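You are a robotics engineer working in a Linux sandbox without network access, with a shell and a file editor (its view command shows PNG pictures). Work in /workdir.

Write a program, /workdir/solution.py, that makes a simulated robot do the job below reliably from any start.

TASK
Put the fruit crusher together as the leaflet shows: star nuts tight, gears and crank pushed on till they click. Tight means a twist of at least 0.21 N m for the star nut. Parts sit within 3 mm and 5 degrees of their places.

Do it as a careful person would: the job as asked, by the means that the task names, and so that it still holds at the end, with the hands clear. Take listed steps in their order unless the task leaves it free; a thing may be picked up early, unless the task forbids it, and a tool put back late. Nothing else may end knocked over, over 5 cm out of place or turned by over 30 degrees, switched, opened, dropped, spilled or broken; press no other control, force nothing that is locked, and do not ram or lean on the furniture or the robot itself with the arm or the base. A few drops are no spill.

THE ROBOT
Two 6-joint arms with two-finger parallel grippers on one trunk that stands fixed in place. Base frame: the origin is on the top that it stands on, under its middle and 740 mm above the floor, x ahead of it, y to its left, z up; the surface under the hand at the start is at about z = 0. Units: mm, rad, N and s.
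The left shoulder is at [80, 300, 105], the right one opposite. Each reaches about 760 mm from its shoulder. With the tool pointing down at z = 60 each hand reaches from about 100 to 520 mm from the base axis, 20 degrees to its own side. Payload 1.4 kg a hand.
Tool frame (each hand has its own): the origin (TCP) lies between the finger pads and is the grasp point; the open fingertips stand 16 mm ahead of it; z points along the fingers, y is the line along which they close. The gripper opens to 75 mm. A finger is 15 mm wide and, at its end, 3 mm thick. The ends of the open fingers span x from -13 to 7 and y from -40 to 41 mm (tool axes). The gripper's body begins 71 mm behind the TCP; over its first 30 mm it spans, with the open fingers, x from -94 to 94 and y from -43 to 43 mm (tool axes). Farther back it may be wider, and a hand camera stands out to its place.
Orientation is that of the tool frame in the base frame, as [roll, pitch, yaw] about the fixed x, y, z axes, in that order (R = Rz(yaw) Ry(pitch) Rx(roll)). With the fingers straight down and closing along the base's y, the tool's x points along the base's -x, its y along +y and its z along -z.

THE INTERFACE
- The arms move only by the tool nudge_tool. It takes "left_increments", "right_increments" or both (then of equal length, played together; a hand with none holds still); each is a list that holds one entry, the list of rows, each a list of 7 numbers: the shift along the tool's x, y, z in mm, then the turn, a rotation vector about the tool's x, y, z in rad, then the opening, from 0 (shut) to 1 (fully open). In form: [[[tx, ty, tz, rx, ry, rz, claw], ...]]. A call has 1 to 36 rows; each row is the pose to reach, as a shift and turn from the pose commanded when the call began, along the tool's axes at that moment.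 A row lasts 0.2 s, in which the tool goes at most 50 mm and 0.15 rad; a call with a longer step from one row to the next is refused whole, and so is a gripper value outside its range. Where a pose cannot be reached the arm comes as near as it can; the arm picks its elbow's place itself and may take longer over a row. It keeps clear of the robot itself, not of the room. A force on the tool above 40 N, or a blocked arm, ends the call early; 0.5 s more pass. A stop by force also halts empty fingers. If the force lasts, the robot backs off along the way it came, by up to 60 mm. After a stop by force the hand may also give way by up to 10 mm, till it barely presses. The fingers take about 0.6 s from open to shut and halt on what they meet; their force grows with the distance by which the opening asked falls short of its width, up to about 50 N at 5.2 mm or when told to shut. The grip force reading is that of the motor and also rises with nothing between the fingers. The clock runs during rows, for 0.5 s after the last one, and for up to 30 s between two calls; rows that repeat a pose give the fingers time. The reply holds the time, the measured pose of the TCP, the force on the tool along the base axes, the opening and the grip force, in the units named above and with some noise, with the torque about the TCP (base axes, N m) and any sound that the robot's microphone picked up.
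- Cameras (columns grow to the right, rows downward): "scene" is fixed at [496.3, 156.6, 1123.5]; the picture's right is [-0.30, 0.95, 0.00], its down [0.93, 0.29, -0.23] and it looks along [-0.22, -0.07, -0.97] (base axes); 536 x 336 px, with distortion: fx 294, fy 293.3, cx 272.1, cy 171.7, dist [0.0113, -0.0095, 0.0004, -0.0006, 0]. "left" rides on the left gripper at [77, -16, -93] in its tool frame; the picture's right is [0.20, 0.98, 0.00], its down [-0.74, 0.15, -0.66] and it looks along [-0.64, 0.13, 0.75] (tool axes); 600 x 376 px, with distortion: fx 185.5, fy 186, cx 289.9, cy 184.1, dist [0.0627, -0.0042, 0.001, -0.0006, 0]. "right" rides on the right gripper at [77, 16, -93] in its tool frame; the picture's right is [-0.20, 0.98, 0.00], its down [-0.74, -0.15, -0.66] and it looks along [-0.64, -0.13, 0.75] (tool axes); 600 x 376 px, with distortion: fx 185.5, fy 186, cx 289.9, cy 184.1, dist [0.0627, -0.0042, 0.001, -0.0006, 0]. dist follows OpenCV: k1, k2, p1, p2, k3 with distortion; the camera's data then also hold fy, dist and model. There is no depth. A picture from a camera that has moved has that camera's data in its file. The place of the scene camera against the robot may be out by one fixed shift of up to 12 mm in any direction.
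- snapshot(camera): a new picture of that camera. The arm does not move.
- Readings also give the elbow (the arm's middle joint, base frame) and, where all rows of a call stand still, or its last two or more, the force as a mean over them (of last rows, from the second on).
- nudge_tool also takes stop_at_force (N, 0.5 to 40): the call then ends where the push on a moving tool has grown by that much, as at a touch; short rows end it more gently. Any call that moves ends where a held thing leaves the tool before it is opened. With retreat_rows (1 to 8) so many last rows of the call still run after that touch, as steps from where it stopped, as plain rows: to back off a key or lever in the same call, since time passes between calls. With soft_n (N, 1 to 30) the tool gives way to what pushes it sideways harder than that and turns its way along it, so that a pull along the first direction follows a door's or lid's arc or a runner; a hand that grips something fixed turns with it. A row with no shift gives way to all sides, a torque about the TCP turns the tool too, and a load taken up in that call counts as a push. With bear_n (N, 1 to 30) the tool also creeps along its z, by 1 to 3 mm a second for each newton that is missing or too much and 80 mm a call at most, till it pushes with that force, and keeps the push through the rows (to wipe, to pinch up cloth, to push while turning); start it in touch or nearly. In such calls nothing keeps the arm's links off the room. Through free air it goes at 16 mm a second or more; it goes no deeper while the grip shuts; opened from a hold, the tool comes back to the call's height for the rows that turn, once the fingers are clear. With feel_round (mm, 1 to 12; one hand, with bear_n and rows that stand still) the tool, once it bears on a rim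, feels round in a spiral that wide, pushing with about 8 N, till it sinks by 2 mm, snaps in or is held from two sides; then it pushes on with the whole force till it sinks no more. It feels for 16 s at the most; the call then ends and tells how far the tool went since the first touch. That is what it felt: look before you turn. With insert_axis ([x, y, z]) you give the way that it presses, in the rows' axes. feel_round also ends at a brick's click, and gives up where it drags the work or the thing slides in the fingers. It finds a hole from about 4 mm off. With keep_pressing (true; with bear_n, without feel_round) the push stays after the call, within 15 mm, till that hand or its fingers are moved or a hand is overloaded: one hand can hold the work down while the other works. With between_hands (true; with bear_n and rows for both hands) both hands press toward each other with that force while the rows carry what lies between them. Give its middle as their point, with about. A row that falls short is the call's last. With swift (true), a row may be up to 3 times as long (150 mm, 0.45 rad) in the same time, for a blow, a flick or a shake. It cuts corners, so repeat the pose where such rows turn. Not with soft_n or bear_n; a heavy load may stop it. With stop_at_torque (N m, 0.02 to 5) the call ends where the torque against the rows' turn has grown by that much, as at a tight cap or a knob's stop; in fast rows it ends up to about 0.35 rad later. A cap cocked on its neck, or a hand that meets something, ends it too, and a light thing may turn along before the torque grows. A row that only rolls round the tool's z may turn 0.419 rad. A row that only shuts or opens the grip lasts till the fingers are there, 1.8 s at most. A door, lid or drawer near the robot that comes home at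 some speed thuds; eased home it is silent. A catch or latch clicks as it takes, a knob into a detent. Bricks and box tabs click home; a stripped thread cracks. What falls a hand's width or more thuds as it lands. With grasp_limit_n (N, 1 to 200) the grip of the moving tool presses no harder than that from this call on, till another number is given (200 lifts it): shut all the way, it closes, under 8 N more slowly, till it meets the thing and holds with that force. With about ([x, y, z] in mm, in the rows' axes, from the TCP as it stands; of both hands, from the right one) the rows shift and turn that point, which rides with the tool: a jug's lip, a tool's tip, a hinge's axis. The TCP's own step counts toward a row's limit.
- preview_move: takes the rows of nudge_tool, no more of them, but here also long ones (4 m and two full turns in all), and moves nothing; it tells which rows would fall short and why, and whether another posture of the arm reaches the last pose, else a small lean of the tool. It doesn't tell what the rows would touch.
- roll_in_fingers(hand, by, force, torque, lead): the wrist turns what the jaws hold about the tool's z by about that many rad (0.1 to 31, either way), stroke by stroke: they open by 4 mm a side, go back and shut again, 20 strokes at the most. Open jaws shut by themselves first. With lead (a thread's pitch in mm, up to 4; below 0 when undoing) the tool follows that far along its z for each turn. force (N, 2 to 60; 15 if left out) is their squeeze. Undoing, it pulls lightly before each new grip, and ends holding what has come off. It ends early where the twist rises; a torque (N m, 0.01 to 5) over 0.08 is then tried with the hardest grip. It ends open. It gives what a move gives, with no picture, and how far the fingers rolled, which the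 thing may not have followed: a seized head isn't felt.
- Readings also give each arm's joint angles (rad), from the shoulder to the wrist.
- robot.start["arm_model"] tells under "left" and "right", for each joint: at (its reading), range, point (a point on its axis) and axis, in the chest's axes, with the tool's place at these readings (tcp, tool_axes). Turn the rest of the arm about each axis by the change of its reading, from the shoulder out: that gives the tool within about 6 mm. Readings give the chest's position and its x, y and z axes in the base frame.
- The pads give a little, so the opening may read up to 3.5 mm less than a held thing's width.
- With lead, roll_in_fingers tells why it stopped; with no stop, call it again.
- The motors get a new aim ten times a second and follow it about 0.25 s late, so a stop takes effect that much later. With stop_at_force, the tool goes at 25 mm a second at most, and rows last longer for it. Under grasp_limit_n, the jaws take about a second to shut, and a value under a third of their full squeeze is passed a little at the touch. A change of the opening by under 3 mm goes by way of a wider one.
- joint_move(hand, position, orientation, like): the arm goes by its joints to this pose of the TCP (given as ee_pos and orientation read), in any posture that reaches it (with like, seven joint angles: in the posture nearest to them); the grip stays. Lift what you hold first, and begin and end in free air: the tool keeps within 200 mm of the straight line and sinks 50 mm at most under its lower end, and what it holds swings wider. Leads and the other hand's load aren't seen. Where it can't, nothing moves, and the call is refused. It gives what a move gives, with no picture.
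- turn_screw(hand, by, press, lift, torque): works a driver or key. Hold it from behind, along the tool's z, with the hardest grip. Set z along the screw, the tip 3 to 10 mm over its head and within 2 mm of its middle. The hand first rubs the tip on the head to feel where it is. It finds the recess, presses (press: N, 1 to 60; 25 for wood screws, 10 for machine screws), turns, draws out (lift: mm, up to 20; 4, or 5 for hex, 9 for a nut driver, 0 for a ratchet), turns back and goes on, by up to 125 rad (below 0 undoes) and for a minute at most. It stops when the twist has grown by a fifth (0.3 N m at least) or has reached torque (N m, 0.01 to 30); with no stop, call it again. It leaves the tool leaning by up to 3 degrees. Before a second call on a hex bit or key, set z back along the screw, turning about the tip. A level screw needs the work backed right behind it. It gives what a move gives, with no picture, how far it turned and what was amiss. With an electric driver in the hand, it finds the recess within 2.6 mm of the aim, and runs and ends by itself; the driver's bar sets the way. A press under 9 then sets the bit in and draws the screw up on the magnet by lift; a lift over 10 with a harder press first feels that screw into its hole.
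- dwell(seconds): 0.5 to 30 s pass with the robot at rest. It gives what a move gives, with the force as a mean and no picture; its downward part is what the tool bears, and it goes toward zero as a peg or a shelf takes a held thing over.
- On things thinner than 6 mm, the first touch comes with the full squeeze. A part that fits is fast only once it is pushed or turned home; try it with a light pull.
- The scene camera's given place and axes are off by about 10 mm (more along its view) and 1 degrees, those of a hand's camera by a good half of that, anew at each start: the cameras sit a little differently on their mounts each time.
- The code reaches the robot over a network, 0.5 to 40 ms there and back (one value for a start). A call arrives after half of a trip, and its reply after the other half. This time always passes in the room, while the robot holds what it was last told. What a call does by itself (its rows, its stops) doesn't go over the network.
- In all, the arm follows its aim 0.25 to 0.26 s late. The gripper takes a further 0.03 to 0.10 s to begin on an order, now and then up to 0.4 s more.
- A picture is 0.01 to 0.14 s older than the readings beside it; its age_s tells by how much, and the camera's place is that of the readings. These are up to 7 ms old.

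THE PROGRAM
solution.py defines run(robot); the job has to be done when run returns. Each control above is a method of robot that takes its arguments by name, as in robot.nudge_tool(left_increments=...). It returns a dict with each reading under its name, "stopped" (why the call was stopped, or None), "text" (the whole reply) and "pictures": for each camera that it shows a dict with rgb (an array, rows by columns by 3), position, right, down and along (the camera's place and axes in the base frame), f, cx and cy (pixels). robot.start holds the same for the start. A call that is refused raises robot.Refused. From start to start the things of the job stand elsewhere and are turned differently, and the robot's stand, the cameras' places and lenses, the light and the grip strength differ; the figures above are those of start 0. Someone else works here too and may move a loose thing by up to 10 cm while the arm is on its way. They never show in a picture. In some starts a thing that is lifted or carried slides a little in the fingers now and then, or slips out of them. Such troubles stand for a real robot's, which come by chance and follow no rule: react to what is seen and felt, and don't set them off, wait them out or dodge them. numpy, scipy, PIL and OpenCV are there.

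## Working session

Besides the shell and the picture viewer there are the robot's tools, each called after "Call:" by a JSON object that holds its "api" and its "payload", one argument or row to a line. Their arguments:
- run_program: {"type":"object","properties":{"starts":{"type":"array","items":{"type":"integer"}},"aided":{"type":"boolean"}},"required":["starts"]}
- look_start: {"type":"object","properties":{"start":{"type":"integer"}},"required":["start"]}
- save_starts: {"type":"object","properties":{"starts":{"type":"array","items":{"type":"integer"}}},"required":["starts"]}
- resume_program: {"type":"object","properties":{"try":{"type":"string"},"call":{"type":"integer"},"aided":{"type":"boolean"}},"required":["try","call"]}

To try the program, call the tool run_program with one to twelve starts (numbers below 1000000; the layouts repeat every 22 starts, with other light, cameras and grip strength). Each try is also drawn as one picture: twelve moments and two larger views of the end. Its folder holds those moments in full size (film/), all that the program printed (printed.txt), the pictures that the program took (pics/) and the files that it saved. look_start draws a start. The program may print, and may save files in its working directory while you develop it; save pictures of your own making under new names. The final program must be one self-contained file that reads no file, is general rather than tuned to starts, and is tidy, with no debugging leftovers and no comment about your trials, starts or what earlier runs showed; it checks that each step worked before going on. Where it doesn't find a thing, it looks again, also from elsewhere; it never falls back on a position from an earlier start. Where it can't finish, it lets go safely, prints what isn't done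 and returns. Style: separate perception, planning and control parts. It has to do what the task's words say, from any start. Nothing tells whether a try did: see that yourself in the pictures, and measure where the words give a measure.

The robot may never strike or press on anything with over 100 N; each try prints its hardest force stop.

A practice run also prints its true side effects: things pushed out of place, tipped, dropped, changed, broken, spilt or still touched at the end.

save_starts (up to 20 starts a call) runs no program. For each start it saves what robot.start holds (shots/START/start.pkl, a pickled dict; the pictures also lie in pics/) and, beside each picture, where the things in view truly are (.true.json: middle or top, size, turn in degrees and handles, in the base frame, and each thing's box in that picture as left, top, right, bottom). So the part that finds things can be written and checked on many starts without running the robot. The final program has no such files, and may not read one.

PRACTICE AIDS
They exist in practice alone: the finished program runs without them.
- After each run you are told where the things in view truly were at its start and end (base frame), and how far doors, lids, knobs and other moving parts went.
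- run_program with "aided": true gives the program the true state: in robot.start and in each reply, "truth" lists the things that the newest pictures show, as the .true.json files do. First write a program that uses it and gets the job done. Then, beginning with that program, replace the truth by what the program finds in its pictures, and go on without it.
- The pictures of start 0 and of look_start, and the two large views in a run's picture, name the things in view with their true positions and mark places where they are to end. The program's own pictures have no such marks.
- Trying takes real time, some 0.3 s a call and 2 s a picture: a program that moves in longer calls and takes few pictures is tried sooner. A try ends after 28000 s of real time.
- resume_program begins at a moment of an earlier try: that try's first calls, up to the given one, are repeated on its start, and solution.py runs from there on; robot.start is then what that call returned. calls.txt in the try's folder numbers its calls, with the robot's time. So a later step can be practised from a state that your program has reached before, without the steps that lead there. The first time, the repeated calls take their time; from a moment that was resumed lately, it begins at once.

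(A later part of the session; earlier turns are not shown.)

Call:
{"api": "run_program", "payload": {
  "starts": [12,13,5,8,10,7],
  "aided": true
}}

```text
start 12: the program ran to its end; ended at 345 s after 232 calls; force stops 0; side effects: none; picture: runs/013_start12/film.png
truly, at the start (base frame, mm): pulp dish middle [250.0, -140.0, 30.0], turned 90.0 degrees; bearing middle [485.0, -236.0, 29.0], turned -3.0 degrees; bearing middle [494.0, -93.0, 29.0], turned -154.0 degrees; bearing middle [484.0, -308.0, 29.0], turned 105.0 degrees; bearing middle [135.0, 35.0, 17.0], turned 61.0 degrees; long-shafted roller middle [214.0, 209.0, 32.0], turned 0.0 degrees; short-shafted roller middle [299.0, 200.0, 32.0], turned 0.0 degrees; hopper middle [258.0, -324.0, 46.0], turned 103.0 degrees; white gear middle [461.0, 14.0, 22.0], turned -137.0 degrees; black gear middle [472.0, 281.0, 22.0], turned 71.0 degrees; crank middle [450.0, 139.0, 38.0], turned -53.0 degrees; star nut middle [229.0, 430.0, 24.0], turned -179.0 degrees; star nut middle [132.0, 170.0, 12.0], turned -108.0 degrees; crusher board middle [330.0, 20.0, 13.0], turned 90.0 degrees; crusher frame middle [290.0, 10.0, 70.0], turned 90.0 degrees; pink straining cloth middle [399.0, 729.0, 13.0], its own corners [[316.0, 848.0, 1.0], [301.0, 629.0, 2.0], [470.0, 603.0, 2.0], [475.0, 837.0, 1.0]], 37% lying open
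truly, at the end (base frame, mm): pulp dish middle [292.0, 9.0, 38.0], turned 89.0 degrees; bearing middle [485.0, -236.0, 29.0], turned -3.0 degrees; bearing middle [494.0, -93.0, 29.0], turned -154.0 degrees; bearing middle [469.0, -296.0, 29.0], turned 150.0 degrees; bearing middle [135.0, 35.0, 17.0], turned 61.0 degrees; long-shafted roller middle [214.0, 209.0, 32.0], turned 0.0 degrees; short-shafted roller middle [299.0, 200.0, 32.0], turned 0.0 degrees; hopper middle [258.0, -324.0, 46.0], turned 103.0 degrees; white gear middle [461.0, 14.0, 22.0], turned -137.0 degrees; black gear middle [472.0, 281.0, 22.0], turned 71.0 degrees; crank middle [450.0, 139.0, 38.0], turned -53.0 degrees; star nut middle [229.0, 430.0, 24.0], turned -179.0 degrees; star nut middle [132.0, 170.0, 12.0], turned -108.0 degrees; crusher board middle [330.0, 20.0, 13.0], turned 90.0 degrees; crusher frame middle [290.0, 10.0, 70.0], turned 90.0 degrees; pink straining cloth middle [399.0, 729.0, 13.0], its own corners [[316.0, 848.0, 1.0], [301.0, 629.0, 2.0], [470.0, 603.0, 2.0], [475.0, 837.0, 1.0]], 37% lying open
gave up 1
clock 345 cpu 79 {'calls': 232, 'pics': 65}

start 13: the program ran to its end; ended at 552 s after 358 calls; force stops 0; side effects: none; picture: runs/013_start13/film.png
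truly, at the start (base frame, mm): pulp dish middle [250.0, -40.0, 30.0], turned 90.0 degrees; bearing middle [325.0, -284.0, 29.0], turned 112.0 degrees; bearing middle [429.0, -53.0, 29.0], turned 167.0 degrees; bearing middle [367.0, -87.0, 29.0], turned 150.0 degrees; bearing middle [437.0, 37.0, 29.0], turned -105.0 degrees; long-shafted roller middle [214.0, 309.0, 32.0], turned 0.0 degrees; short-shafted roller middle [299.0, 300.0, 32.0], turned 0.0 degrees; hopper middle [280.0, -190.0, 46.0], turned 90.0 degrees; white gear middle [489.0, 108.0, 22.0], turned -39.0 degrees; black gear middle [403.0, 270.0, 22.0], turned -129.0 degrees; crank middle [318.0, 506.0, 38.0], turned -41.0 degrees; star nut middle [480.0, 213.0, 24.0], turned -137.0 degrees; star nut middle [166.0, 440.0, 24.0], turned 21.0 degrees; crusher board middle [330.0, 120.0, 13.0], turned 90.0 degrees; crusher frame middle [290.0, 110.0, 70.0], turned 90.0 degrees
truly, at the end (base frame, mm): pulp dish middle [290.0, 108.0, 38.0], turned 91.0 degrees; bearing middle [312.0, 54.0, 99.0], turned 90.0 degrees; bearing middle [313.0, 166.0, 99.0], turned -90.0 degrees; bearing middle [269.0, 166.0, 99.0], turned -89.0 degrees; bearing middle [264.0, 60.0, 126.0], turned 100.0 degrees; long-shafted roller middle [215.0, 309.0, 32.0], turned 0.0 degrees; short-shafted roller middle [300.0, 299.0, 32.0], turned 0.0 degrees; hopper middle [280.0, -190.0, 46.0], turned 90.0 degrees; white gear middle [489.0, 108.0, 22.0], turned -39.0 degrees; black gear middle [403.0, 270.0, 22.0], turned -129.0 degrees; crank middle [318.0, 506.0, 38.0], turned -41.0 degrees; star nut middle [480.0, 213.0, 24.0], turned -137.0 degrees; star nut middle [166.0, 440.0, 24.0], turned 21.0 degrees; crusher frame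 middle [291.0, 110.0, 70.0], turned 90.0 degrees; crusher board middle [330.0, 120.0, 13.0], turned 90.0 degrees
the bearing lies 3 mm and 11 degrees from where it did
the white roller is not where it was
the white roller is not where it was
the white roller is not where it was
the white roller is not where it was
the white roller is not where it was
the white roller is not where it was
the white roller is not where it was
the white roller is not where it was
the white roller is not where it was
the white roller is not where it was
the white roller is not where it was
the white roller is not where it was
the white roller is not where it was
the white roller is not where it was
the white roller is not where it was
the white roller is not where it was
the white roller is not where it was
the white roller is not where it was
the white roller is not where it was
the white roller is not where it was
gave up 5
clock 552 cpu 107 {'calls': 358, 'pics': 123}

start 5: the program ran to its end; ended at 994 s after 386 calls; force stops 0; side effects: none; picture: runs/013_start5/film.png
truly, at the start (base frame, mm): pulp dish middle [250.0, -140.0, 30.0], turned 90.0 degrees; bearing middle [458.0, -20.0, 29.0], turned -25.0 degrees; bearing middle [491.0, -373.0, 29.0], turned -24.0 degrees; bearing middle [483.0, -163.0, 29.0], turned -105.0 degrees; bearing middle [410.0, -163.0, 29.0], turned -175.0 degrees; long-shafted roller middle [214.0, 209.0, 32.0], turned 0.0 degrees; short-shafted roller middle [299.0, 199.0, 32.0], turned 0.0 degrees; hopper middle [301.0, -384.0, 46.0], turned -11.0 degrees; white gear middle [502.0, 149.0, 20.0], turned -66.0 degrees; black gear middle [515.0, 317.0, 16.0], turned 102.0 degrees; crank middle [364.0, 204.0, 38.0],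 turned 73.0 degrees; star nut middle [474.0, 259.0, 24.0], turned 80.0 degrees; star nut middle [228.0, 422.0, 24.0], turned 73.0 degrees; crusher board middle [330.0, 20.0, 13.0], turned 90.0 degrees; crusher frame middle [290.0, 10.0, 70.0], turned 90.0 degrees; pink straining cloth middle [399.0, 729.0, 13.0], its own corners [[316.0, 848.0, 1.0], [301.0, 629.0, 2.0], [470.0, 603.0, 2.0], [475.0, 837.0, 1.0]], 37% lying open
truly, at the end (base frame, mm): pulp dish middle [291.0, 13.0, 38.0], turned 91.0 degrees; bearing middle [459.0, -19.0, 29.0], turned -25.0 degrees; bearing middle [270.0, 68.0, 99.0], turned -90.0 degrees; bearing middle [314.0, 68.0, 99.0], turned -91.0 degrees; bearing middle [318.0, -44.0, 125.0], turned 90.0 degrees; long-shafted roller middle [215.0, 210.0, 32.0], turned 0.0 degrees; short-shafted roller middle [300.0, 200.0, 32.0], turned 0.0 degrees; hopper middle [302.0, -383.0, 46.0], turned -11.0 degrees; white gear middle [504.0, 150.0, 19.0], turned -66.0 degrees; black gear middle [517.0, 318.0, 16.0], turned 103.0 degrees; crank middle [365.0, 204.0, 38.0], turned 73.0 degrees; star nut middle [475.0, 260.0, 24.0], turned 79.0 degrees; star nut middle [229.0, 423.0, 24.0], turned 73.0 degrees; crusher frame middle [292.0, 12.0, 70.0], turned 90.0 degrees; crusher board middle [331.0, 21.0, 13.0], turned 90.0 degrees; pink straining cloth middle [399.0, 729.0, 13.0], its own corners [[316.0, 848.0, 1.0], [301.0, 629.0, 2.0], [470.0, 603.0, 2.0], [475.0, 837.0, 1.0]], 37% lying open
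the bearing does not go in
the bearing does not go in
the bearing does not go in
the bearing does not go in
the bearing does not go in
the bearing does not go in
the bearing does not go in
the bearing is not seen in the hand
no way to take the bearing to its seat
no way to take the bearing to its seat
no way to take the bearing to its seat
no way to take the bearing to its seat
no way to take the bearing to its seat
no way to take the bearing to its seat
no way to take the bearing to its seat
no way to take the bearing to its seat
no way to take the bearing to its seat
no way to take the bearing to its seat
no way to take the bearing to its seat
no way to take the bearing to its seat
no way to take the bearing to its seat
gave up 3
clock 994 cpu 182 {'calls': 386, 'pics': 97}

start 8: the program ran to its end; ended at 434 s after 244 calls; force stops 0; side effects: none; picture: runs/013_start8/film.png
truly, at the start (base frame, mm): pulp dish middle [250.0, -140.0, 30.0], turned 90.0 degrees; bearing middle [511.0, -234.0, 17.0], turned -153.0 degrees; bearing middle [432.0, 34.0, 29.0], turned -42.0 degrees; bearing middle [525.0, -306.0, 17.0], turned -5.0 degrees; bearing middle [473.0, -315.0, 29.0], turned 145.0 degrees; long-shafted roller middle [214.0, 209.0, 32.0], turned 0.0 degrees; short-shafted roller middle [299.0, 200.0, 32.0], turned 0.0 degrees; hopper middle [265.0, -321.0, 46.0], turned 76.0 degrees; white gear middle [420.0, 245.0, 22.0], turned -125.0 degrees; black gear middle [492.0, 275.0, 22.0], turned -64.0 degrees; crank middle [405.0, 322.0, 38.0], turned -9.0 degrees; star nut middle [295.0, 401.0, 24.0], turned -44.0 degrees; star nut middle [205.0, 430.0, 24.0], turned -154.0 degrees; crusher board middle [330.0, 20.0, 13.0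], turned 90.0 degrees; crusher frame middle [290.0, 10.0, 70.0], turned 90.0 degrees; pink straining cloth middle [399.0, 729.0, 13.0], its own corners [[316.0, 848.0, 1.0], [301.0, 629.0, 2.0], [470.0, 603.0, 2.0], [475.0, 837.0, 1.0]], 37% lying open
truly, at the end (base frame, mm): pulp dish middle [290.0, 10.0, 38.0], turned 91.0 degrees; bearing middle [269.0, 67.0, 99.0], turned -90.0 degrees; bearing middle [269.0, -46.0, 99.0], turned 90.0 degrees; bearing middle [313.0, -46.0, 99.0], turned -90.0 degrees; bearing middle [313.0, 67.0, 99.0], turned 90.0 degrees; long-shafted roller middle [312.0, 30.0, 95.0], turned 0.0 degrees; short-shafted roller middle [269.0, 20.0, 95.0], turned 0.0 degrees; hopper middle [291.0, 10.0, 151.0], turned 90.0 degrees; white gear middle [420.0, 245.0, 22.0], turned -125.0 degrees; black gear middle [492.0, 275.0, 22.0], turned -64.0 degrees; crank middle [405.0, 322.0, 38.0], turned -9.0 degrees; star nut middle [295.0, 401.0, 24.0], turned -44.0 degrees; star nut middle [205.0, 430.0, 24.0], turned -155.0 degrees; crusher frame middle [290.0, 10.0, 70.0], turned 90.0 degrees; crusher board middle [330.0, 20.0, 13.0], turned 90.0 degrees; pink straining cloth middle [399.0, 729.0, 13.0], its own corners [[316.0, 848.0, 1.0], [301.0, 629.0, 2.0], [470.0, 603.0, 2.0], [475.0, 837.0, 1.0]], 37% lying open
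clock 434 cpu 71 {'calls': 244, 'pics': 64}

start 10: the program ran to its end; ended at 3006 s after 1245 calls; force stops 0; side effects: crusher hopper is still touched; picture: runs/013_start10/film.png
truly, at the start (base frame, mm): pulp dish middle [199.0, -206.0, 30.0], turned -86.0 degrees; bearing middle [490.0, -413.0, 29.0], turned 11.0 degrees; bearing middle [282.0, -438.0, 29.0], turned -86.0 degrees; bearing middle [404.0, -436.0, 29.0], turned 164.0 degrees; bearing middle [515.0, -342.0, 17.0], turned 130.0 degrees; long-shafted roller middle [214.0, 159.0, 32.0], turned 0.0 degrees; short-shafted roller middle [299.0, 150.0, 32.0], turned 0.0 degrees; hopper middle [280.0, -340.0, 46.0], turned 90.0 degrees; white gear middle [502.0, 141.0, 20.0], turned 173.0 degrees; black gear middle [462.0, -4.0, 22.0], turned 117.0 degrees; crank middle [192.0, 303.0, 38.0], turned 140.0 degrees; star nut middle [314.0, 369.0, 24.0], turned -95.0 degrees; star nut middle [249.0, 412.0, 12.0], turned 102.0 degrees; crusher frame middle [290.0, -40.0, 70.0], turned 90.0 degrees; crusher board middle [330.0, -30.0, 13.0], turned 90.0 degrees; pink straining cloth middle [399.0, 679.0, 13.0], its own corners [[316.0, 798.0, 1.0], [301.0, 579.0, 2.0], [470.0, 553.0, 2.0], [475.0, 787.0, 1.0]], 37% lying open
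truly, at the end (base frame, mm): pulp dish middle [302.0, -29.0, 38.0], turned -92.0 degrees; bearing middle [329.0, 25.0, 99.0], turned 87.0 degrees; bearing middle [279.0, -85.0, 99.0], turned 87.0 degrees; bearing middle [285.0, 28.0, 99.0], turned -93.0 degrees; bearing middle [323.0, -87.0, 99.0], turned 87.0 degrees; long-shafted roller middle [328.0, -11.0, 95.0], turned -3.0 degrees; short-shafted roller middle [283.0, -20.0, 95.0], turned -3.0 degrees; hopper middle [296.0, -35.0, 185.0], turned 89.0 degrees; white gear middle [512.0, 143.0, 18.0], turned 167.0 degrees; black gear middle [467.0, -1.0, 22.0], turned 117.0 degrees; crank middle [198.0, 307.0, 38.0], turned 140.0 degrees; star nut middle [320.0, 373.0, 24.0], turned -95.0 degrees; star nut middle [252.0, 416.0, 12.0], turned 109.0 degrees; crusher frame middle [304.0, -30.0, 70.0], turned 87.0 degrees; crusher board middle [335.0, -26.0, 13.0], turned 90.0 degrees; pink straining cloth middle [399.0, 679.0, 13.0], its own corners [[316.0, 798.0, 1.0], [301.0, 579.0, 2.0], [470.0, 553.0, 2.0], [475.0, 787.0, 1.0]], 37% lying open
the bearing lies 2 mm and 18 degrees from where it did
the bearing lies 3 mm and 25 degrees from where it did
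the bearing does not go in
the bearing does not go in
the bearing does not go in
the bearing does not go in
the bearing does not go in
the bearing does not go in
the bearing does not go in
the bearing does not go in
the bearing does not go in
the bearing is not where it was
the bearing is not where it was
the bearing is not where it was
the bearing is not where it was
the bearing is not where it was
the bearing is not where it was
the bearing is not where it was
the bearing is not where it was
the bearing is not where it was
the black roller lies 6 mm and 0 degrees from where it did
the black roller is not where it was
the black roller lies 7 mm and 0 degrees from where it did
the hopper does not go in
the hopper is not seen in the hand
the hopper does not go in
the hopper does not go in
the hopper does not go in
the hopper does not go in
the hopper does not go in
the hopper does not go in
the hopper does not go in
the hopper does not go in
the hopper does not go in
the hopper does not go in
the hopper does not go in
the hopper does not go in
the hopper does not go in
the hopper does not go in
the hopper does not go in
the hopper does not go in
gave up 7
clock 3006 cpu 369 {'calls': 1245, 'pics': 310}

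start 7: the program ran to its end; ended at 763 s after 391 calls; force stops 0; side effects: none; picture: runs/013_start7/film.png
truly, at the start (base frame, mm): pulp dish middle [190.0, -192.0, 30.0], turned 90.0 degrees; bearing middle [353.0, -217.0, 29.0], turned -41.0 degrees; bearing middle [481.0, -344.0, 29.0], turned -15.0 degrees; bearing middle [472.0, -2.0, 29.0], turned 101.0 degrees; bearing middle [518.0, 203.0, 17.0], turned -118.0 degrees; long-shafted roller middle [214.0, 209.0, 32.0], turned 0.0 degrees; short-shafted roller middle [299.0, 200.0, 32.0], turned 0.0 degrees; hopper middle [292.0, -383.0, 46.0], turned -155.0 degrees; white gear middle [138.0, 217.0, 10.0], turned -132.0 degrees; black gear middle [493.0, -67.0, 22.0], turned 129.0 degrees; crank middle [434.0, 294.0, 38.0], turned 103.0 degrees; star nut middle [432.0, 436.0, 24.0], turned 98.0 degrees; star nut middle [373.0, 275.0, 24.0], turned -62.0 degrees; crusher board middle [330.0, 20.0, 13.0], turned 90.0 degrees; crusher frame middle [290.0, 10.0, 70.0], turned 90.0 degrees; pink straining cloth middle [399.0, 729.0, 13.0], its own corners [[316.0, 848.0, 1.0], [301.0, 629.0, 2.0], [470.0, 603.0, 2.0], [475.0, 837.0, 1.0]], 37% lying open
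truly, at the end (base frame, mm): pulp dish middle [291.0, 10.0, 38.0], turned 89.0 degrees; bearing middle [269.0, 67.0, 99.0], turned 90.0 degrees; bearing middle [312.0, -45.0, 99.0], turned -90.0 degrees; bearing middle [268.0, -45.0, 99.0], turned 89.0 degrees; bearing middle [313.0, 67.0, 99.0], turned -90.0 degrees; long-shafted roller middle [312.0, 31.0, 95.0], turned 0.0 degrees; short-shafted roller middle [268.0, 21.0, 95.0], turned 0.0 degrees; hopper middle [292.0, 10.0, 151.0], turned -90.0 degrees; white gear middle [138.0, 217.0, 10.0], turned -132.0 degrees; black gear middle [493.0, -67.0, 22.0], turned 129.0 degrees; crank middle [434.0, 295.0, 38.0], turned 103.0 degrees; star nut middle [432.0, 436.0, 24.0], turned 98.0 degrees; star nut middle [373.0, 275.0, 24.0], turned -62.0 degrees; crusher frame middle [291.0, 11.0, 70.0], turned 90.0 degrees; crusher board middle [330.0, 20.0, 13.0], turned 90.0 degrees; pink straining cloth middle [399.0, 729.0, 13.0], its own corners [[316.0, 848.0, 1.0], [301.0, 629.0, 2.0], [470.0, 603.0, 2.0], [475.0, 837.0, 1.0]], 37% lying open
the right hand does not get round the bearing
the bearing lies 5 mm and 1 degrees from where it did
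the bearing does not go in
the bearing does not go in
the bearing does not go in
the bearing does not go in
clock 763 cpu 80 {'calls': 391, 'pics': 105}
```

```bash
cd /workdir/runs; grep -av "frame e" 013_start12/log.txt | cut -c1-220 | sed -n '1,70p'
```

```text
   3.7 fingers 0.7501964476781973
  20.3 fingers 0.8119342664522549
  30.7 == pulp dish right lies [ 250. -140.   30.] grip [-0.1  0.3 -1. ] [ 64.  -20.5  39.4] final [344.1 -10.5  81.7] [ 0.1  0.3 -1. ] 7.1
  38.8    p9 dish e0.67 t0.70 sh0.86 len1292 d [ 0.3 -1.1 -0.6] [ 0.1 -0.1 -0.2]  
  38.8    settle 1.8 in 0
  40.3    p10 dish e0.70 t0.59 sh0.84 len1410 d [-0.   0.  -0.1] [ 0.1 -0.2 -0.2]  
  41.6    settle 0.9 in 0
  44.2    p11 dish e0.64 t0.41 sh0.79 len1571 d [-0.3  1.5 -0.7] [ 0.1 -0.5  0.5]  
  44.2  took gap 2.1 inhand [ 0.   0.9  0.5  0.2 -0.5  0.5] (array([ -42., -148.,   48.]), 90.0, 0)
  44.2 == pulp dish right held [ 248.  -139.    59.7] grip [-0.1  0.3 -1. ] [ 64.1 -21.8  38.4] final [344.4 -11.8  80.7] [ 0.1  0.3 -1. ] 6.6
  51.0    p12 dish e0.56 t0.40 sh0.78 len1579 d [ 0.3 -0.4  0.4] [-0.5 -0.3  0.4]  
  53.8    p13 dish e0.56 t0.38 sh0.78 len1573 d [ 0.1 -0.2  0.2] [-0.1 -0.1  0.1]  
  53.8  look [ -3.2  -0.  101.9] [-0.   0.1  0.1] F [4.3 5.7 2.1] gap 2.1 (array([ -6.,  -1., 127.]), 90.0, 11)
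  57.8    settle 0.6 in 3
  57.8  align [ -1.6   0.3 102.3] [0.  0.1 0.2] F [2.  3.3 0.9] gap 2.1 (array([ -6.,  -1., 127.]), 90.0, 11)
  59.9    p14 dish e0.70 t0.78 sh0.24 len380 d [ 0.2 -0.3 -0.5] [ 0.8  0.2 -0.2]  
  59.9  look [-0.9 -1.4 18.8] [0.7 0.  0. ] F [4.5 5.4 0.8] gap 2.1 (array([-4., -1., 44.]), 89.0, 11)
  59.9  enter [-0.9 -1.4 18.8] [0.7 0.  0. ] F [4.5 5.4 0.8] gap 2.1 (array([-4., -1., 44.]), 89.0, 11)
  61.2  push 9.83015771334577 5 [ 1.1 -0.6 11.8] [ 0.2 -0.4 -0.5] F [ 0.4 -1.2  1.2] gap 2.1 (array([-4., -1., 44.]), 89.0, 11)
  61.9  bring_home [ 1.5 -0.7 12.3] [ 0.3 -0.3 -0.6] F [1.5 1.1 0.6] gap 2.1 (array([-4., -1., 44.]), 89.0, 11)
  64.8    p15 dish e0.68 t0.69 sh0.32 len406 d [ 2.2 -1.1  0.2] [-0.3  0.1 -1. ]  
  64.8  release [ 2. -1.  0.] [-0.2 11.1 -1.1] F [-0.9  0.6 -2.7] gap 11.2 (array([ 2., -1., 26.]), 89.0, 0)
  64.8 STATE 0 call 41
  64.8 == bearing right lies [ 484. -308.   29.] grip [ 0.  -0.4 -0.9] [ 0.   6.8 21.7] final [305.2  66.2 102.7] [ 0.4 -0.  -0.9] 5.5
  73.0    p16 bearing e0.74 t0.77 sh0.87 len373 d [ 0.4 -2.1 -1.3] [-0.4  0.2 -0. ]  
  73.0    settle 1.1 in 0
  74.4    p17 bearing e0.75 t0.76 sh0.88 len425 d [ 0.2 -0.5 -0.5] [-0.3  0.1 -0.2]  
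  79.5    settle 1.5 in 4
  82.1    p18 bearing e0.66 t0.74 sh0.63 len338 d [-3.7 -0.8  3.8] [-5.3 21.7  0.2] WIDE from 0.59 
  82.1  took gap 16.4 inhand [ 0.1  8.6  4.7 22.1 -0.2 -0.2] (array([ 194., -319.,   46.]), 105.0, 0)
  82.1 == bearing right held [ 481.  -310.8   62. ] grip [-0.  -0.7 -0.7] [ 0.   4.8 16.4] rest [ 455.8 -308.5   30.5] [ 0.5 -0.3 -0.8] 11.1
  86.7    p19 bearing e0.63 t0.62 sh0.64 len344 d [-0.7  0.4  0.3] [-0.1  0.1 -0.6]  
  93.6    p20 bearing e0.67 t0.83 sh0.98 len425 d [10.3 -7.1  0.3] [-0.   0.8 -0.1]  
  93.6 == bearing right lies [ 470.9 -315.1   29.1] grip [ 0.  -0.4 -0.9] [ 0.   6.8 21.7] final [305.1  66.3 102.7] [ 0.4 -0.  -0.9] 5.5
  98.8    p21 bearing e0.74 t0.77 sh0.88 len379 d [-0.5  0.1 -0.5] [0.4 0.5 0.1]  
  99.8    settle 0.8 in 1
 101.1    p22 bearing e0.76 t0.74 sh0.89 len434 d [ 0.4 -0.   0.1] [ 0.1 -0.1  0.1]  
 102.5    settle 0.9 in 0
 105.1    p23 bearing e0.68 t0.75 sh0.63 len335 d [-2.5  1.1  3.5] [10.9 19.7 -1.4] WIDE from 0.57 
 105.1  took gap 16.4 inhand [-0.   8.5  4.5 22.2 -0.1 -0.9] (array([ 181., -325.,   46.]), 61.0, 0)
 105.1 == bearing right held [ 467.1 -314.6   61.6] grip [ 0.  -0.7 -0.7] [ 0.1  5.  16.6] rest [ 455.7 -308.4   30.7] [ 0.5 -0.3 -0.8] 11.0
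 110.1    p24 bearing e0.65 t0.66 sh0.63 len339 d [-0.4  0.2  0.3] [-0.2  0.  -0.3]  
 117.2    p25 bearing e0.67 t0.81 sh0.90 len391 d [10.  -5.2  0.1] [-0.3  0.6  0.7]  
 117.2 == bearing right lies [ 471.  -314.6   29.1] grip [ 0.  -0.4 -0.9] [ 0.   6.8 21.7] final [305.1  66.3 102.7] [ 0.4 -0.  -0.9] 5.5
 122.8    p26 bearing e0.75 t0.76 sh0.88 len375 d [ 0.6 -0.7 -0.1] [-0.2  0.4 -0.2]  
 122.8    settle 2.5 in 0
 124.3    p27 bearing e0.72 t0.69 sh0.89 len431 d [ 0.4 -0.2  0. ] [0.2 0.1 0.4]  
 128.4    settle 0.2 in 3
 131.1    p28 bearing e0.63 t0.70 sh0.64 len347 d [-3.1  1.6  3.6] [10.8 19.5 -1.2] WIDE from 0.57 
 131.1  took gap 16.4 inhand [-0.   9.1  4.8 22.1 -0.  -0.8] (array([ 182., -323.,   45.]), 61.0, 0)
 131.1 == bearing right held [ 468.1 -312.7   61.1] grip [ 0.  -0.7 -0.7] [ 0.   4.3 16.5] rest [ 456.2 -308.7   30.6] [ 0.5 -0.3 -0.8] 11.0
 136.0    p29 bearing e0.65 t0.66 sh0.64 len343 d [-0.   0.   0.2] [ 0.   0.1 -0.1]  
 142.7    p30 bearing e0.68 t0.79 sh0.89 len394 d [ 9.1 -5.5 -0.4] [0.6 1.3 0.3]  
 142.7 == bearing right lies [ 469.7 -315.3   29. ] grip [ 0.  -0.4 -0.9] [ 0.   6.8 21.7] final [305.   66.3 102.7] [ 0.4 -0.  -0.9] 5.4
 149.3    p31 bearing e0.76 t0.77 sh0.89 len378 d [ 0.5 -0.6 -0.6] [0.3 0.6 0.1]  
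 150.3    settle 1.2 in 1
 151.6    p32 bearing e0.77 t0.77 sh0.89 len433 d [ 0.5 -0.3 -0.1] [ 0.  -0.   0.1]  
 155.8    settle 0.5 in 3
 158.2    p33 bearing e0.67 t0.77 sh0.63 len341 d [-2.3  1.7  3.7] [11.2 18.7  1.7] WIDE from 0.58 
 158.2  took gap 16.4 inhand [ 0.2  8.8  4.6 22.2 -0.3  0.6] (array([ 181., -323.,   46.]), 62.0, 0)
 158.2 == bearing right held [ 467.1 -313.2   62. ] grip [-0.  -0.7 -0.7] [-0.1  4.7 16.6] rest [ 455.9 -308.7   30.6] [ 0.5 -0.3 -0.8] 11.0
 162.8    p34 bearing e0.65 t0.68 sh0.63 len340 d [-0.4  0.1  0.3] [-0.4  0.3 -0.8]  
 169.7    p35 bearing e0.67 t0.79 sh0.95 len414 d [10.4 -7.3  0.1] [ 0.3  1.3 -0.3]  
 169.7 == bearing right lies [ 470.5 -315.4   29.1] grip [ 0.  -0.4 -0.9] [ 0.   6.8 21.7] final [305.   66.4 102.7] [ 0.4 -0.  -0.9] 5.4
 176.7    p36 bearing e0.78 t0.81 sh0.88 len376 d [ 0.3 -0.2 -0.7] [ 0.2  0.6 -0.2]  
 176.7    settle 1.4 in 0
 178.1    p37 bearing e0.78 t0.77 sh0.89 len429 d [ 0.6 -0.2 -0.1] [-0.1 -0.  -0.1]  
 180.4    settle 0.9 in 1
 183.0    p38 bearing e0.70 t0.70 sh0.66 len358 d [-2.2  1.3  3.6] [11.2 19.4 -0.3] WIDE from 0.57 
 183.0  took gap 16.4 inhand [ 0.  10.7  4.5 22.7 -0.1 -0.6] (array([ 183., -325.,   46.]), 60.0, 1)
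```

```bash
cd /workdir/runs; grep -av "frame e" 013_start7/log.txt | cut -c1-200 | sed -n '20,130p'
```

```text
  65.7  bring_home [-1.1 -0.4 10.9] [ 0.   0.2 -0.1] F [ 0.9 -0.5 -0.9] gap 2.0 (array([-5., -1., 45.]), 89.0, 11)
  68.5    p15 dish e0.66 t0.62 sh0.35 len460 d [ 1.  -1.6  0.9] [-0.9  0.5 -0.5]  
  68.5  release [ 0.7 -1.6  0.7] [-0.7 11.5 -0.6] F [ 0.3  0.9 -2.8] gap 11.0 (array([ 0., -1., 26.]), 89.0, 0)
  68.5 STATE 0 call 43
  68.5 == bearing left lies [518. 203.  17.] grip [ 0.  -0.3 -1. ] [ 0.   5.8 21.9] final [306.2  66.2 102.9] [ 0.3  0.  -1. ] 5.1
  82.2    p16 bearing e0.75 t0.70 sh0.92 len448 d [-2.5  3.8 -2.2] [0.5 0.5 0.5]  
  83.2    settle 0.5 in 1
  84.5    p17 bearing e0.66 t0.59 sh0.95 len522 d [ 0.4  0.1 -0.4] [0.1 0.3 0. ]  
  89.6    settle 1.8 in 4
  92.3    p18 bearing e0.71 t0.49 sh0.61 len376 d [ 1.3 -0.5 -0.4] [-0.2  0.3 -0.5]  
  92.3  took gap 16.6 inhand [-0.1 -1.3 -0.5  0.3  0.4 -0.5] (array([227., 194.,  32.]), -118.0, 0)
  92.3 == bearing left held [517.5 205.1  43.9] grip [ 0.  -0.3 -1. ] [-0.1  7.2 22.4] final [304.8  66.  103.4] [ 0.3  0.  -1. ] 4.7
  96.3    p19 bearing e0.65 t0.43 sh0.62 len388 d [-0.  -0.   0.1] [-0.  -0.2 -0. ]  
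  98.7    p20 bearing e0.61 t0.54 sh0.62 len383 d [ 0.2  0.1 -0.2] [0.1 0.2 0.1]  
  98.7  look [-1.9 -1.6 42. ] [-0.4  0.1 -0.2] F [-2.7  1.4 -2.3] gap 16.6 (array([ 20.,  54., 128.]), -90.0, 1)
 102.3    settle 0.9 in 3
 102.3  align [ 0.3  0.8 40.5] [ 0.1 -0.   0.2] F [-0.8 -1.4  0.6] gap 16.6 (array([ 20.,  54., 128.]), -90.0, 1)
 104.4  push 27.299999999999997 1 2 [ 1.1  0.9 27.2] [ 0.1 -0.   0. ] F [ 2.7 -3.2  1.4] gap 16.6 (array([ 20.,  54., 128.]), -90.0, 1)
 104.4  enter [ 1.1  0.9 27.2] [ 0.1 -0.   0. ] F [ 2.7 -3.2  1.4] gap 16.6 (array([ 20.,  54., 128.]), -90.0, 1)
 106.3  push -1.9999999999999858 5 [0.5 0.2 0.7] [ 0.  -0.1 -0.2] F [ 4.4 -3.4  4.1] gap 16.6 (array([ 20.,  54., 128.]), -90.0, 1)
 107.0  bring_home [0.8 0.2 0.8] [-0.1 -0.2 -0.2] F [ 1.8 -2.6  1. ] gap 16.6 (array([ 20.,  54., 128.]), -90.0, 1)
 109.9    p21 bearing e0.86 t0.63 sh0.58 len271 d [ 1.2  0.7 -0.1] [1.5 0.9 0.1]  
 109.9  release [0.7 1.1 0.1] [1.4 0.8 0.1] F [ 0.8  0.8 -2.6] gap 25.4 (array([22., 56., 87.]), -90.0, 0)
 109.9 STATE 1 call 70
 109.9 == bearing right lies [ 353. -217.   29.] grip [ 0.   0.3 -1. ] [ 0.   6.2 27.2] final [274.3  66.2 108.2] [ 0.3 -0.  -1. ] 5.1
 122.5    p22 bearing e0.74 t0.53 sh0.94 len278 d [ 0.1 -0.8 -0.4] [-0.2  0.1 -0.1]  
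 123.6    settle 1.1 in 1
 124.9    p23 bearing e0.74 t0.61 sh0.89 len344 d [ 0.3 -0.  -0.3] [-0.   0.1 -0.2]  
 126.4    settle 0.5 in 0
 129.0    p24 bearing e0.69 t0.71 sh0.59 len232 d [ 0.7  0.4 -1.6] [ 0.4 -0.9 -0.2]  
 129.0  took gap 16.4 inhand [-0.3 -1.5 -0.3 -0.6  0.4 -0.2] (array([  62., -227.,   47.]), -41.0, 0)
 129.0 == bearing right held [ 353.  -217.    57.9] grip [ 0.   0.3 -1. ] [ 0.1  7.4 27.7] final [275.4  66.1 108.7] [ 0.3 -0.  -1. ] 4.9
 136.6    p25 bearing e0.68 t0.72 sh0.60 len246 d [-0.2  0.2 -0.3] [ 0.2 -0.2 -0.2]  
 138.1    p26 bearing e0.72 t0.72 sh0.61 len245 d [-0.2  0.  -0.1] [ 0.   0.3 -0.1]  
 138.1  look [ 0.4  0.  38.5] [-0.3  0.7 -0.3] F [2.7 5.8 1.2] gap 16.4 (array([-20.,  56., 126.]), 90.0, 1)
 138.1    settle 0.4 in 0
 138.1  align [ 0.4  0.  38.5] [-0.3  0.7 -0.3] F [2.7 5.8 1.2] gap 16.4 (array([-20.,  56., 126.]), 90.0, 1)
 140.2  push 27.299999999999997 1 2 [-1.  -0.4 24.2] [-0.4  0.4  0.1] F [1.7 3.9 1.8] gap 16.4 (array([-20.,  56., 126.]), 90.0, 1)
 140.2  enter [-1.  -0.4 24.2] [-0.4  0.4  0.1] F [1.7 3.9 1.8] gap 16.4 (array([-20.,  56., 126.]), 90.0, 1)
 142.1  push -2.0 5 [-0.9  0.1 -0.4] [-0.2  0.1  0.2] F [2.5 6.5 5.8] gap 16.4 (array([-20.,  56., 126.]), 90.0, 1)
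 142.8  bring_home [ 0.3 -0.6 -0.4] [-0.3 -0.   0.2] F [ 0.4 -0.4 -1.5] gap 16.4 (array([-20.,  56., 126.]), 90.0, 1)
 145.6    p27 bearing e0.72 t0.65 sh0.66 len252 d [ 0.6 -0.1  0.6] [-0.4 -0.1  1. ]  
 145.6  release [ 0.5 -0.2  0.2] [-0.4 -0.1  0.9] F [ 0.7 -1.1 -2.9] gap 25.4 (array([-22.,  56.,  87.]), 91.0, 0)
 145.6 STATE 2 call 90
 145.6 == bearing right lies [ 481. -344.   29.] grip [ 0.  -0.3 -1. ] [ 0.   5.8 21.9] final [306.1 -46.2 102.9] [ 0.3 -0.  -1. ] 5.2
 155.3    p28 bearing e0.65 t0.76 sh0.88 len357 d [ 1.7 -0.4 -0.6] [-0.2 -0.3 -0.6]  
 156.4    settle 0.6 in 1
 157.7    p29 bearing e0.69 t0.82 sh0.88 len403 d [ 0.2  0.6 -0.5] [-0.1 -0.1 -0.2]  
 159.2    settle 1.1 in 0
 161.8    p30 bearing e0.69 t0.85 sh0.64 len337 d [-0.7 -2.1  3.6] [-26.3   8.6   0.1] WIDE from 0.61 
 161.8  took gap 16.4 inhand [ 0.3  9.6  5.5 27.4 -1.  -0. ] (array([ 190., -354.,   44.]), -15.0, 0)
 161.8 == bearing right held [ 480.9 -347.1   60.6] grip [-0.  -0.7 -0.7] [-0.   4.2 16.4] rest [ 456.3 -351.6   28.4] [ 0.6 -0.3 -0.7] 10.8
 172.0    p31 bearing e0.67 t0.66 sh0.75 len327 d [-0.2  0.1  0.1] [-0.2  0.2  0.2]  
 178.5    p32 bearing e0.70 t0.86 sh0.90 len360 d [15.3 -9.4 -1.5] [ 4.5  7.6 -0.8] WIDE from 0.61 
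 178.5 == bearing right lies [ 481.  -363.9   28.1] grip [ 0.  -0.3 -1. ] [ 0.   5.8 21.9] final [306.  -46.1 102.9] [ 0.3 -0.  -1. ] 5.0
 185.7    p33 bearing e0.72 t0.72 sh0.90 len371 d [-3.7  2.3  0. ] [-0.4  0.  -0.2]  
 186.8    settle 0.7 in 1
 187.9    p34 bearing e0.72 t0.72 sh0.91 len417 d [ 0.3 -0.8 -0.3] [-0.6 -0.3  0.3]  
 193.0    settle 1.0 in 4
 195.7    p35 bearing e0.68 t0.84 sh0.64 len337 d [ 0.  -0.1  3.7] [15.1 22.9  0.3] WIDE from 0.61 
 195.7  took gap 16.6 inhand [ 0.2  8.2  4.9 27.4 -1.   0. ] (array([ 188., -371.,   44.]), -120.0, 0)
 195.7 == bearing right held [ 477.9 -361.6   60. ] grip [-0.  -0.7 -0.7] [ 0.1  5.7 16.2] rest [ 455.1 -350.6   30.4] [ 0.5 -0.3 -0.8] 10.8
 202.4    p36 bearing e0.66 t0.75 sh0.65 len344 d [-0.3 -0.   0. ] [-0.1  0.2 -0.4]  
 209.1    p37 bearing e0.65 t0.72 sh0.97 len405 d [13.1 -6.2  0.1] [-0.1  0.9  0.4]  
 209.1 == bearing right lies [ 474.1 -359.7   29.1] grip [ 0.  -0.1 -1. ] [ 0.   4.8 21.9] final [306.9 -46.1 102.9] [ 0.1 -0.  -1. ] 5.1
 215.9    p38 bearing e0.78 t0.78 sh0.88 len339 d [ 0.9 -0.8 -0.6] [ 0.1  0.5 -0.2]  
 216.9    settle 0.8 in 1
 218.2    p39 bearing e0.80 t0.79 sh0.88 len387 d [ 0.5 -0.6 -0.5] [-0.2  0.1  0. ]  
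 223.6    settle 5.7 in 4
 223.6 !! SETBACK the right hand does not get round the bearing advance:2215 > take:2374 > take:2035 > reach:2029 Setback the right hand does not get round the bearing
 225.9 == bearing right lies [ 475.  -360.5   28.9] grip [ 0.  -0.1 -1. ] [ 0.   4.8 21.9] final [306.9 -46.1 102.9] [ 0.1 -0.  -1. ] 5.1
 230.0    p40 bearing e0.79 t0.80 sh0.88 len339 d [ 0.6  0.1 -0. ] [-0.1 -0.1  0.1]  
 230.0    settle 1.3 in 0
 231.5    p41 bearing e0.80 t0.76 sh0.88 len384 d [ 0.2 -0.4 -0.6] [-0.1  0.1 -0. ]  
 232.9    settle 0.8 in 0
 235.5    p42 bearing e0.72 t0.47 sh0.66 len323 d [ 0.6 -0.6 -0.6] [ 0.8  0.2 -0.3]  
 235.5  took gap 16.6 inhand [ 0.  -0.4 -0.6  0.7 -0.6 -0.3] (array([ 185., -371.,   43.]), -119.0, 0)
 235.5 == bearing right held [ 475.  -361.5   55.5] grip [-0.  -0.1 -1. ] [ 0.2  5.5 22.4] final [306.2 -45.9 103.4] [ 0.1 -0.  -1. ] 4.8
 240.0    p43 bearing e0.68 t0.65 sh0.56 len273 d [ 3.1 -0.3 -3.8] [-0.4 -0.7  0.3] WIDE from 0.57 
 240.0 !! SETBACK the bearing lies 5 mm and 1 degrees from where it did advance:2217 > run:2161 > approach:2122 > carry:2052 > check_steady:2013 Setback the bearing lies 5 mm and 1 degrees from where 
 241.6 == bearing right held [316.9 -48.  151.8] grip [-0.  -0.1 -1. ] [ 0.3  8.3 26.2] final [303.4 -45.7 107.2] [ 0.1 -0.  -1. ] 5.0
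 242.9    p44 bearing e0.68 t0.58 sh0.54 len266 d [ 0.3 -0.1 -0.3] [-0.1 -0.  -0.1]  
 244.3    p45 bearing e0.68 t0.57 sh0.54 len267 d [ 0.1 -0.   0.1] [ 0.1 -0.2  0. ]  
 244.3  look [-0.2 -0.2 38.6] [-0.2 -0.1  0. ] F [5.4 2.6 2.7] gap 16.4 (array([ 19., -56., 127.]), -90.0, 0)
 244.3    settle 0.3 in 0
 244.3  align [-0.2 -0.2 38.6] [-0.2 -0.1  0. ] F [5.4 2.6 2.7] gap 16.4 (array([ 19., -56., 127.]), -90.0, 0)
 246.4  push 27.299999999999997 1 2 [-1.  -0.1 33.2] [ 0.3 -0.4  0.6] F [3.4 3.2 6.1] gap 16.4 (array([ 19., -56., 127.]), -90.0, 0)
 263.3    #157 nudge_tool: None the right tool went since the first touch: [0.0, 0.4, 0.2]
 263.3  feel [-1.   1.7 32.3] [ 2.5 -1.5  0.7] F [0.5 1.9 8.6] gap 16.4 (array([ 19., -56., 127.]), -90.0, 0)
 265.6    p46 bearing e0.68 t0.67 sh0.51 len248 d [-0.2 -0.   0. ] [ 0.   0.5 -0.1]  
 265.6  look [ 1.3 -1.9 33.3] [-1.5  1.6 -0.4] F [ 0.4  0.3 -0.7] gap 16.4 (array([ 21., -57., 122.]), -90.0, 2)
 266.8    p47 bearing e0.67 t0.58 sh0.55 len268 d [ 0. -0. -0.] [ 0.   0.1 -0. ]  
 266.8  look [ 0.6 -1.1 39.8] [-0.   0.  -0.4] F [5.4 2.7 1.6] gap 16.4 (array([ 20., -57., 128.]), -90.0, 0)
 267.9    settle 0.6 in 1
 267.9  align [-0.5 -0.2 39.5] [-0. -0. -0.] F [3.7 4.1 1.4] gap 16.4 (array([ 20., -57., 128.]), -90.0, 0)
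 270.0  push 27.299999999999997 1 2 [-1.2 -1.3 33.1] [ 0.1 -0.3  0. ] F [4.2 2.3 5.3] gap 16.4 (array([ 20., -57., 128.]), -90.0, 0)
 286.9    #165 nudge_tool: None the right tool went since the first touch: [0.1, 0.2, 0.2]
 286.9  feel [-0.8 -0.5 32. ] [ 2.3 -1.8  0.7] F [-2.  -1.8  8.6] gap 16.4 (array([ 20., -57., 128.]), -90.0, 0)
 289.2    p48 bearing e0.70 t0.64 sh0.52 len256 d [-0. -0.  0.] [-0.1  0.1 -0. ]  
 289.2  look [ 0.3 -1.6 33.5] [-1.7  1.4  0.3] F [-0.3  0.7  0.5] gap 16.4 (array([ 20., -57., 122.]), -89.0, 2)
 290.5    p49 bearing e0.67 t0.62 sh0.55 len270 d [-0.   0.   0.1] [ 0.  -0.4 -0.1]  
 290.5  look [-0.6 -0.3 40.2] [-0.1 -0.2 -0.1] F [6.5 6.4 4.4] gap 16.4 (array([ 19., -56., 128.]), -90.0, 0)
 290.5    settle 0.7 in 0
 290.5  align [-0.6 -0.3 40.2] [-0.1 -0.2 -0.1] F [6.5 6.4 4.4] gap 16.4 (array([ 19., -56., 128.]), -90.0, 0)
 292.7  push 27.299999999999997 1 2 [-1.7 -0.1 33.1] [ 0.7 -0.3  0.1] F [4.  4.7 6. ] gap 16.4 (array([ 19., -56., 128.]), -90.0, 0)
 309.9    #172 nudge_tool: None the right tool went since the first touch: [-0.1, 0.5, 0.2]
 309.9  feel [-2.2  1.8 32.1] [ 2.5 -1.6  0.5] F [-2.1 -2.6  6.2] gap 16.4 (array([ 19., -56., 128.]), -90.0, 0)
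 312.1    p50 bearing e0.68 t0.66 sh0.50 len246 d [-0.3  0.   0.1] [ 0.   0.6 -0.1]  
 312.1  look [-0.6 -0.5 33.5] [-1.1  2.  -0.4] F [-0.3  0.1 -0.3] gap 16.4 (array([ 20., -56., 122.]), -90.0, 2)
 312.1 !! SETBACK the bearing does not go in advance:2217 > run:2162 > g:2359 > enter:2148 Setback the bearing does not go in
 314.5 == bearing right held [312.2 -47.  156.5] grip [-0.  -0.1 -1. ] [ 0.4  8.3 26.1] final [303.4 -45.7 107.1] [ 0.1 -0.  -1. ] 5.0
```

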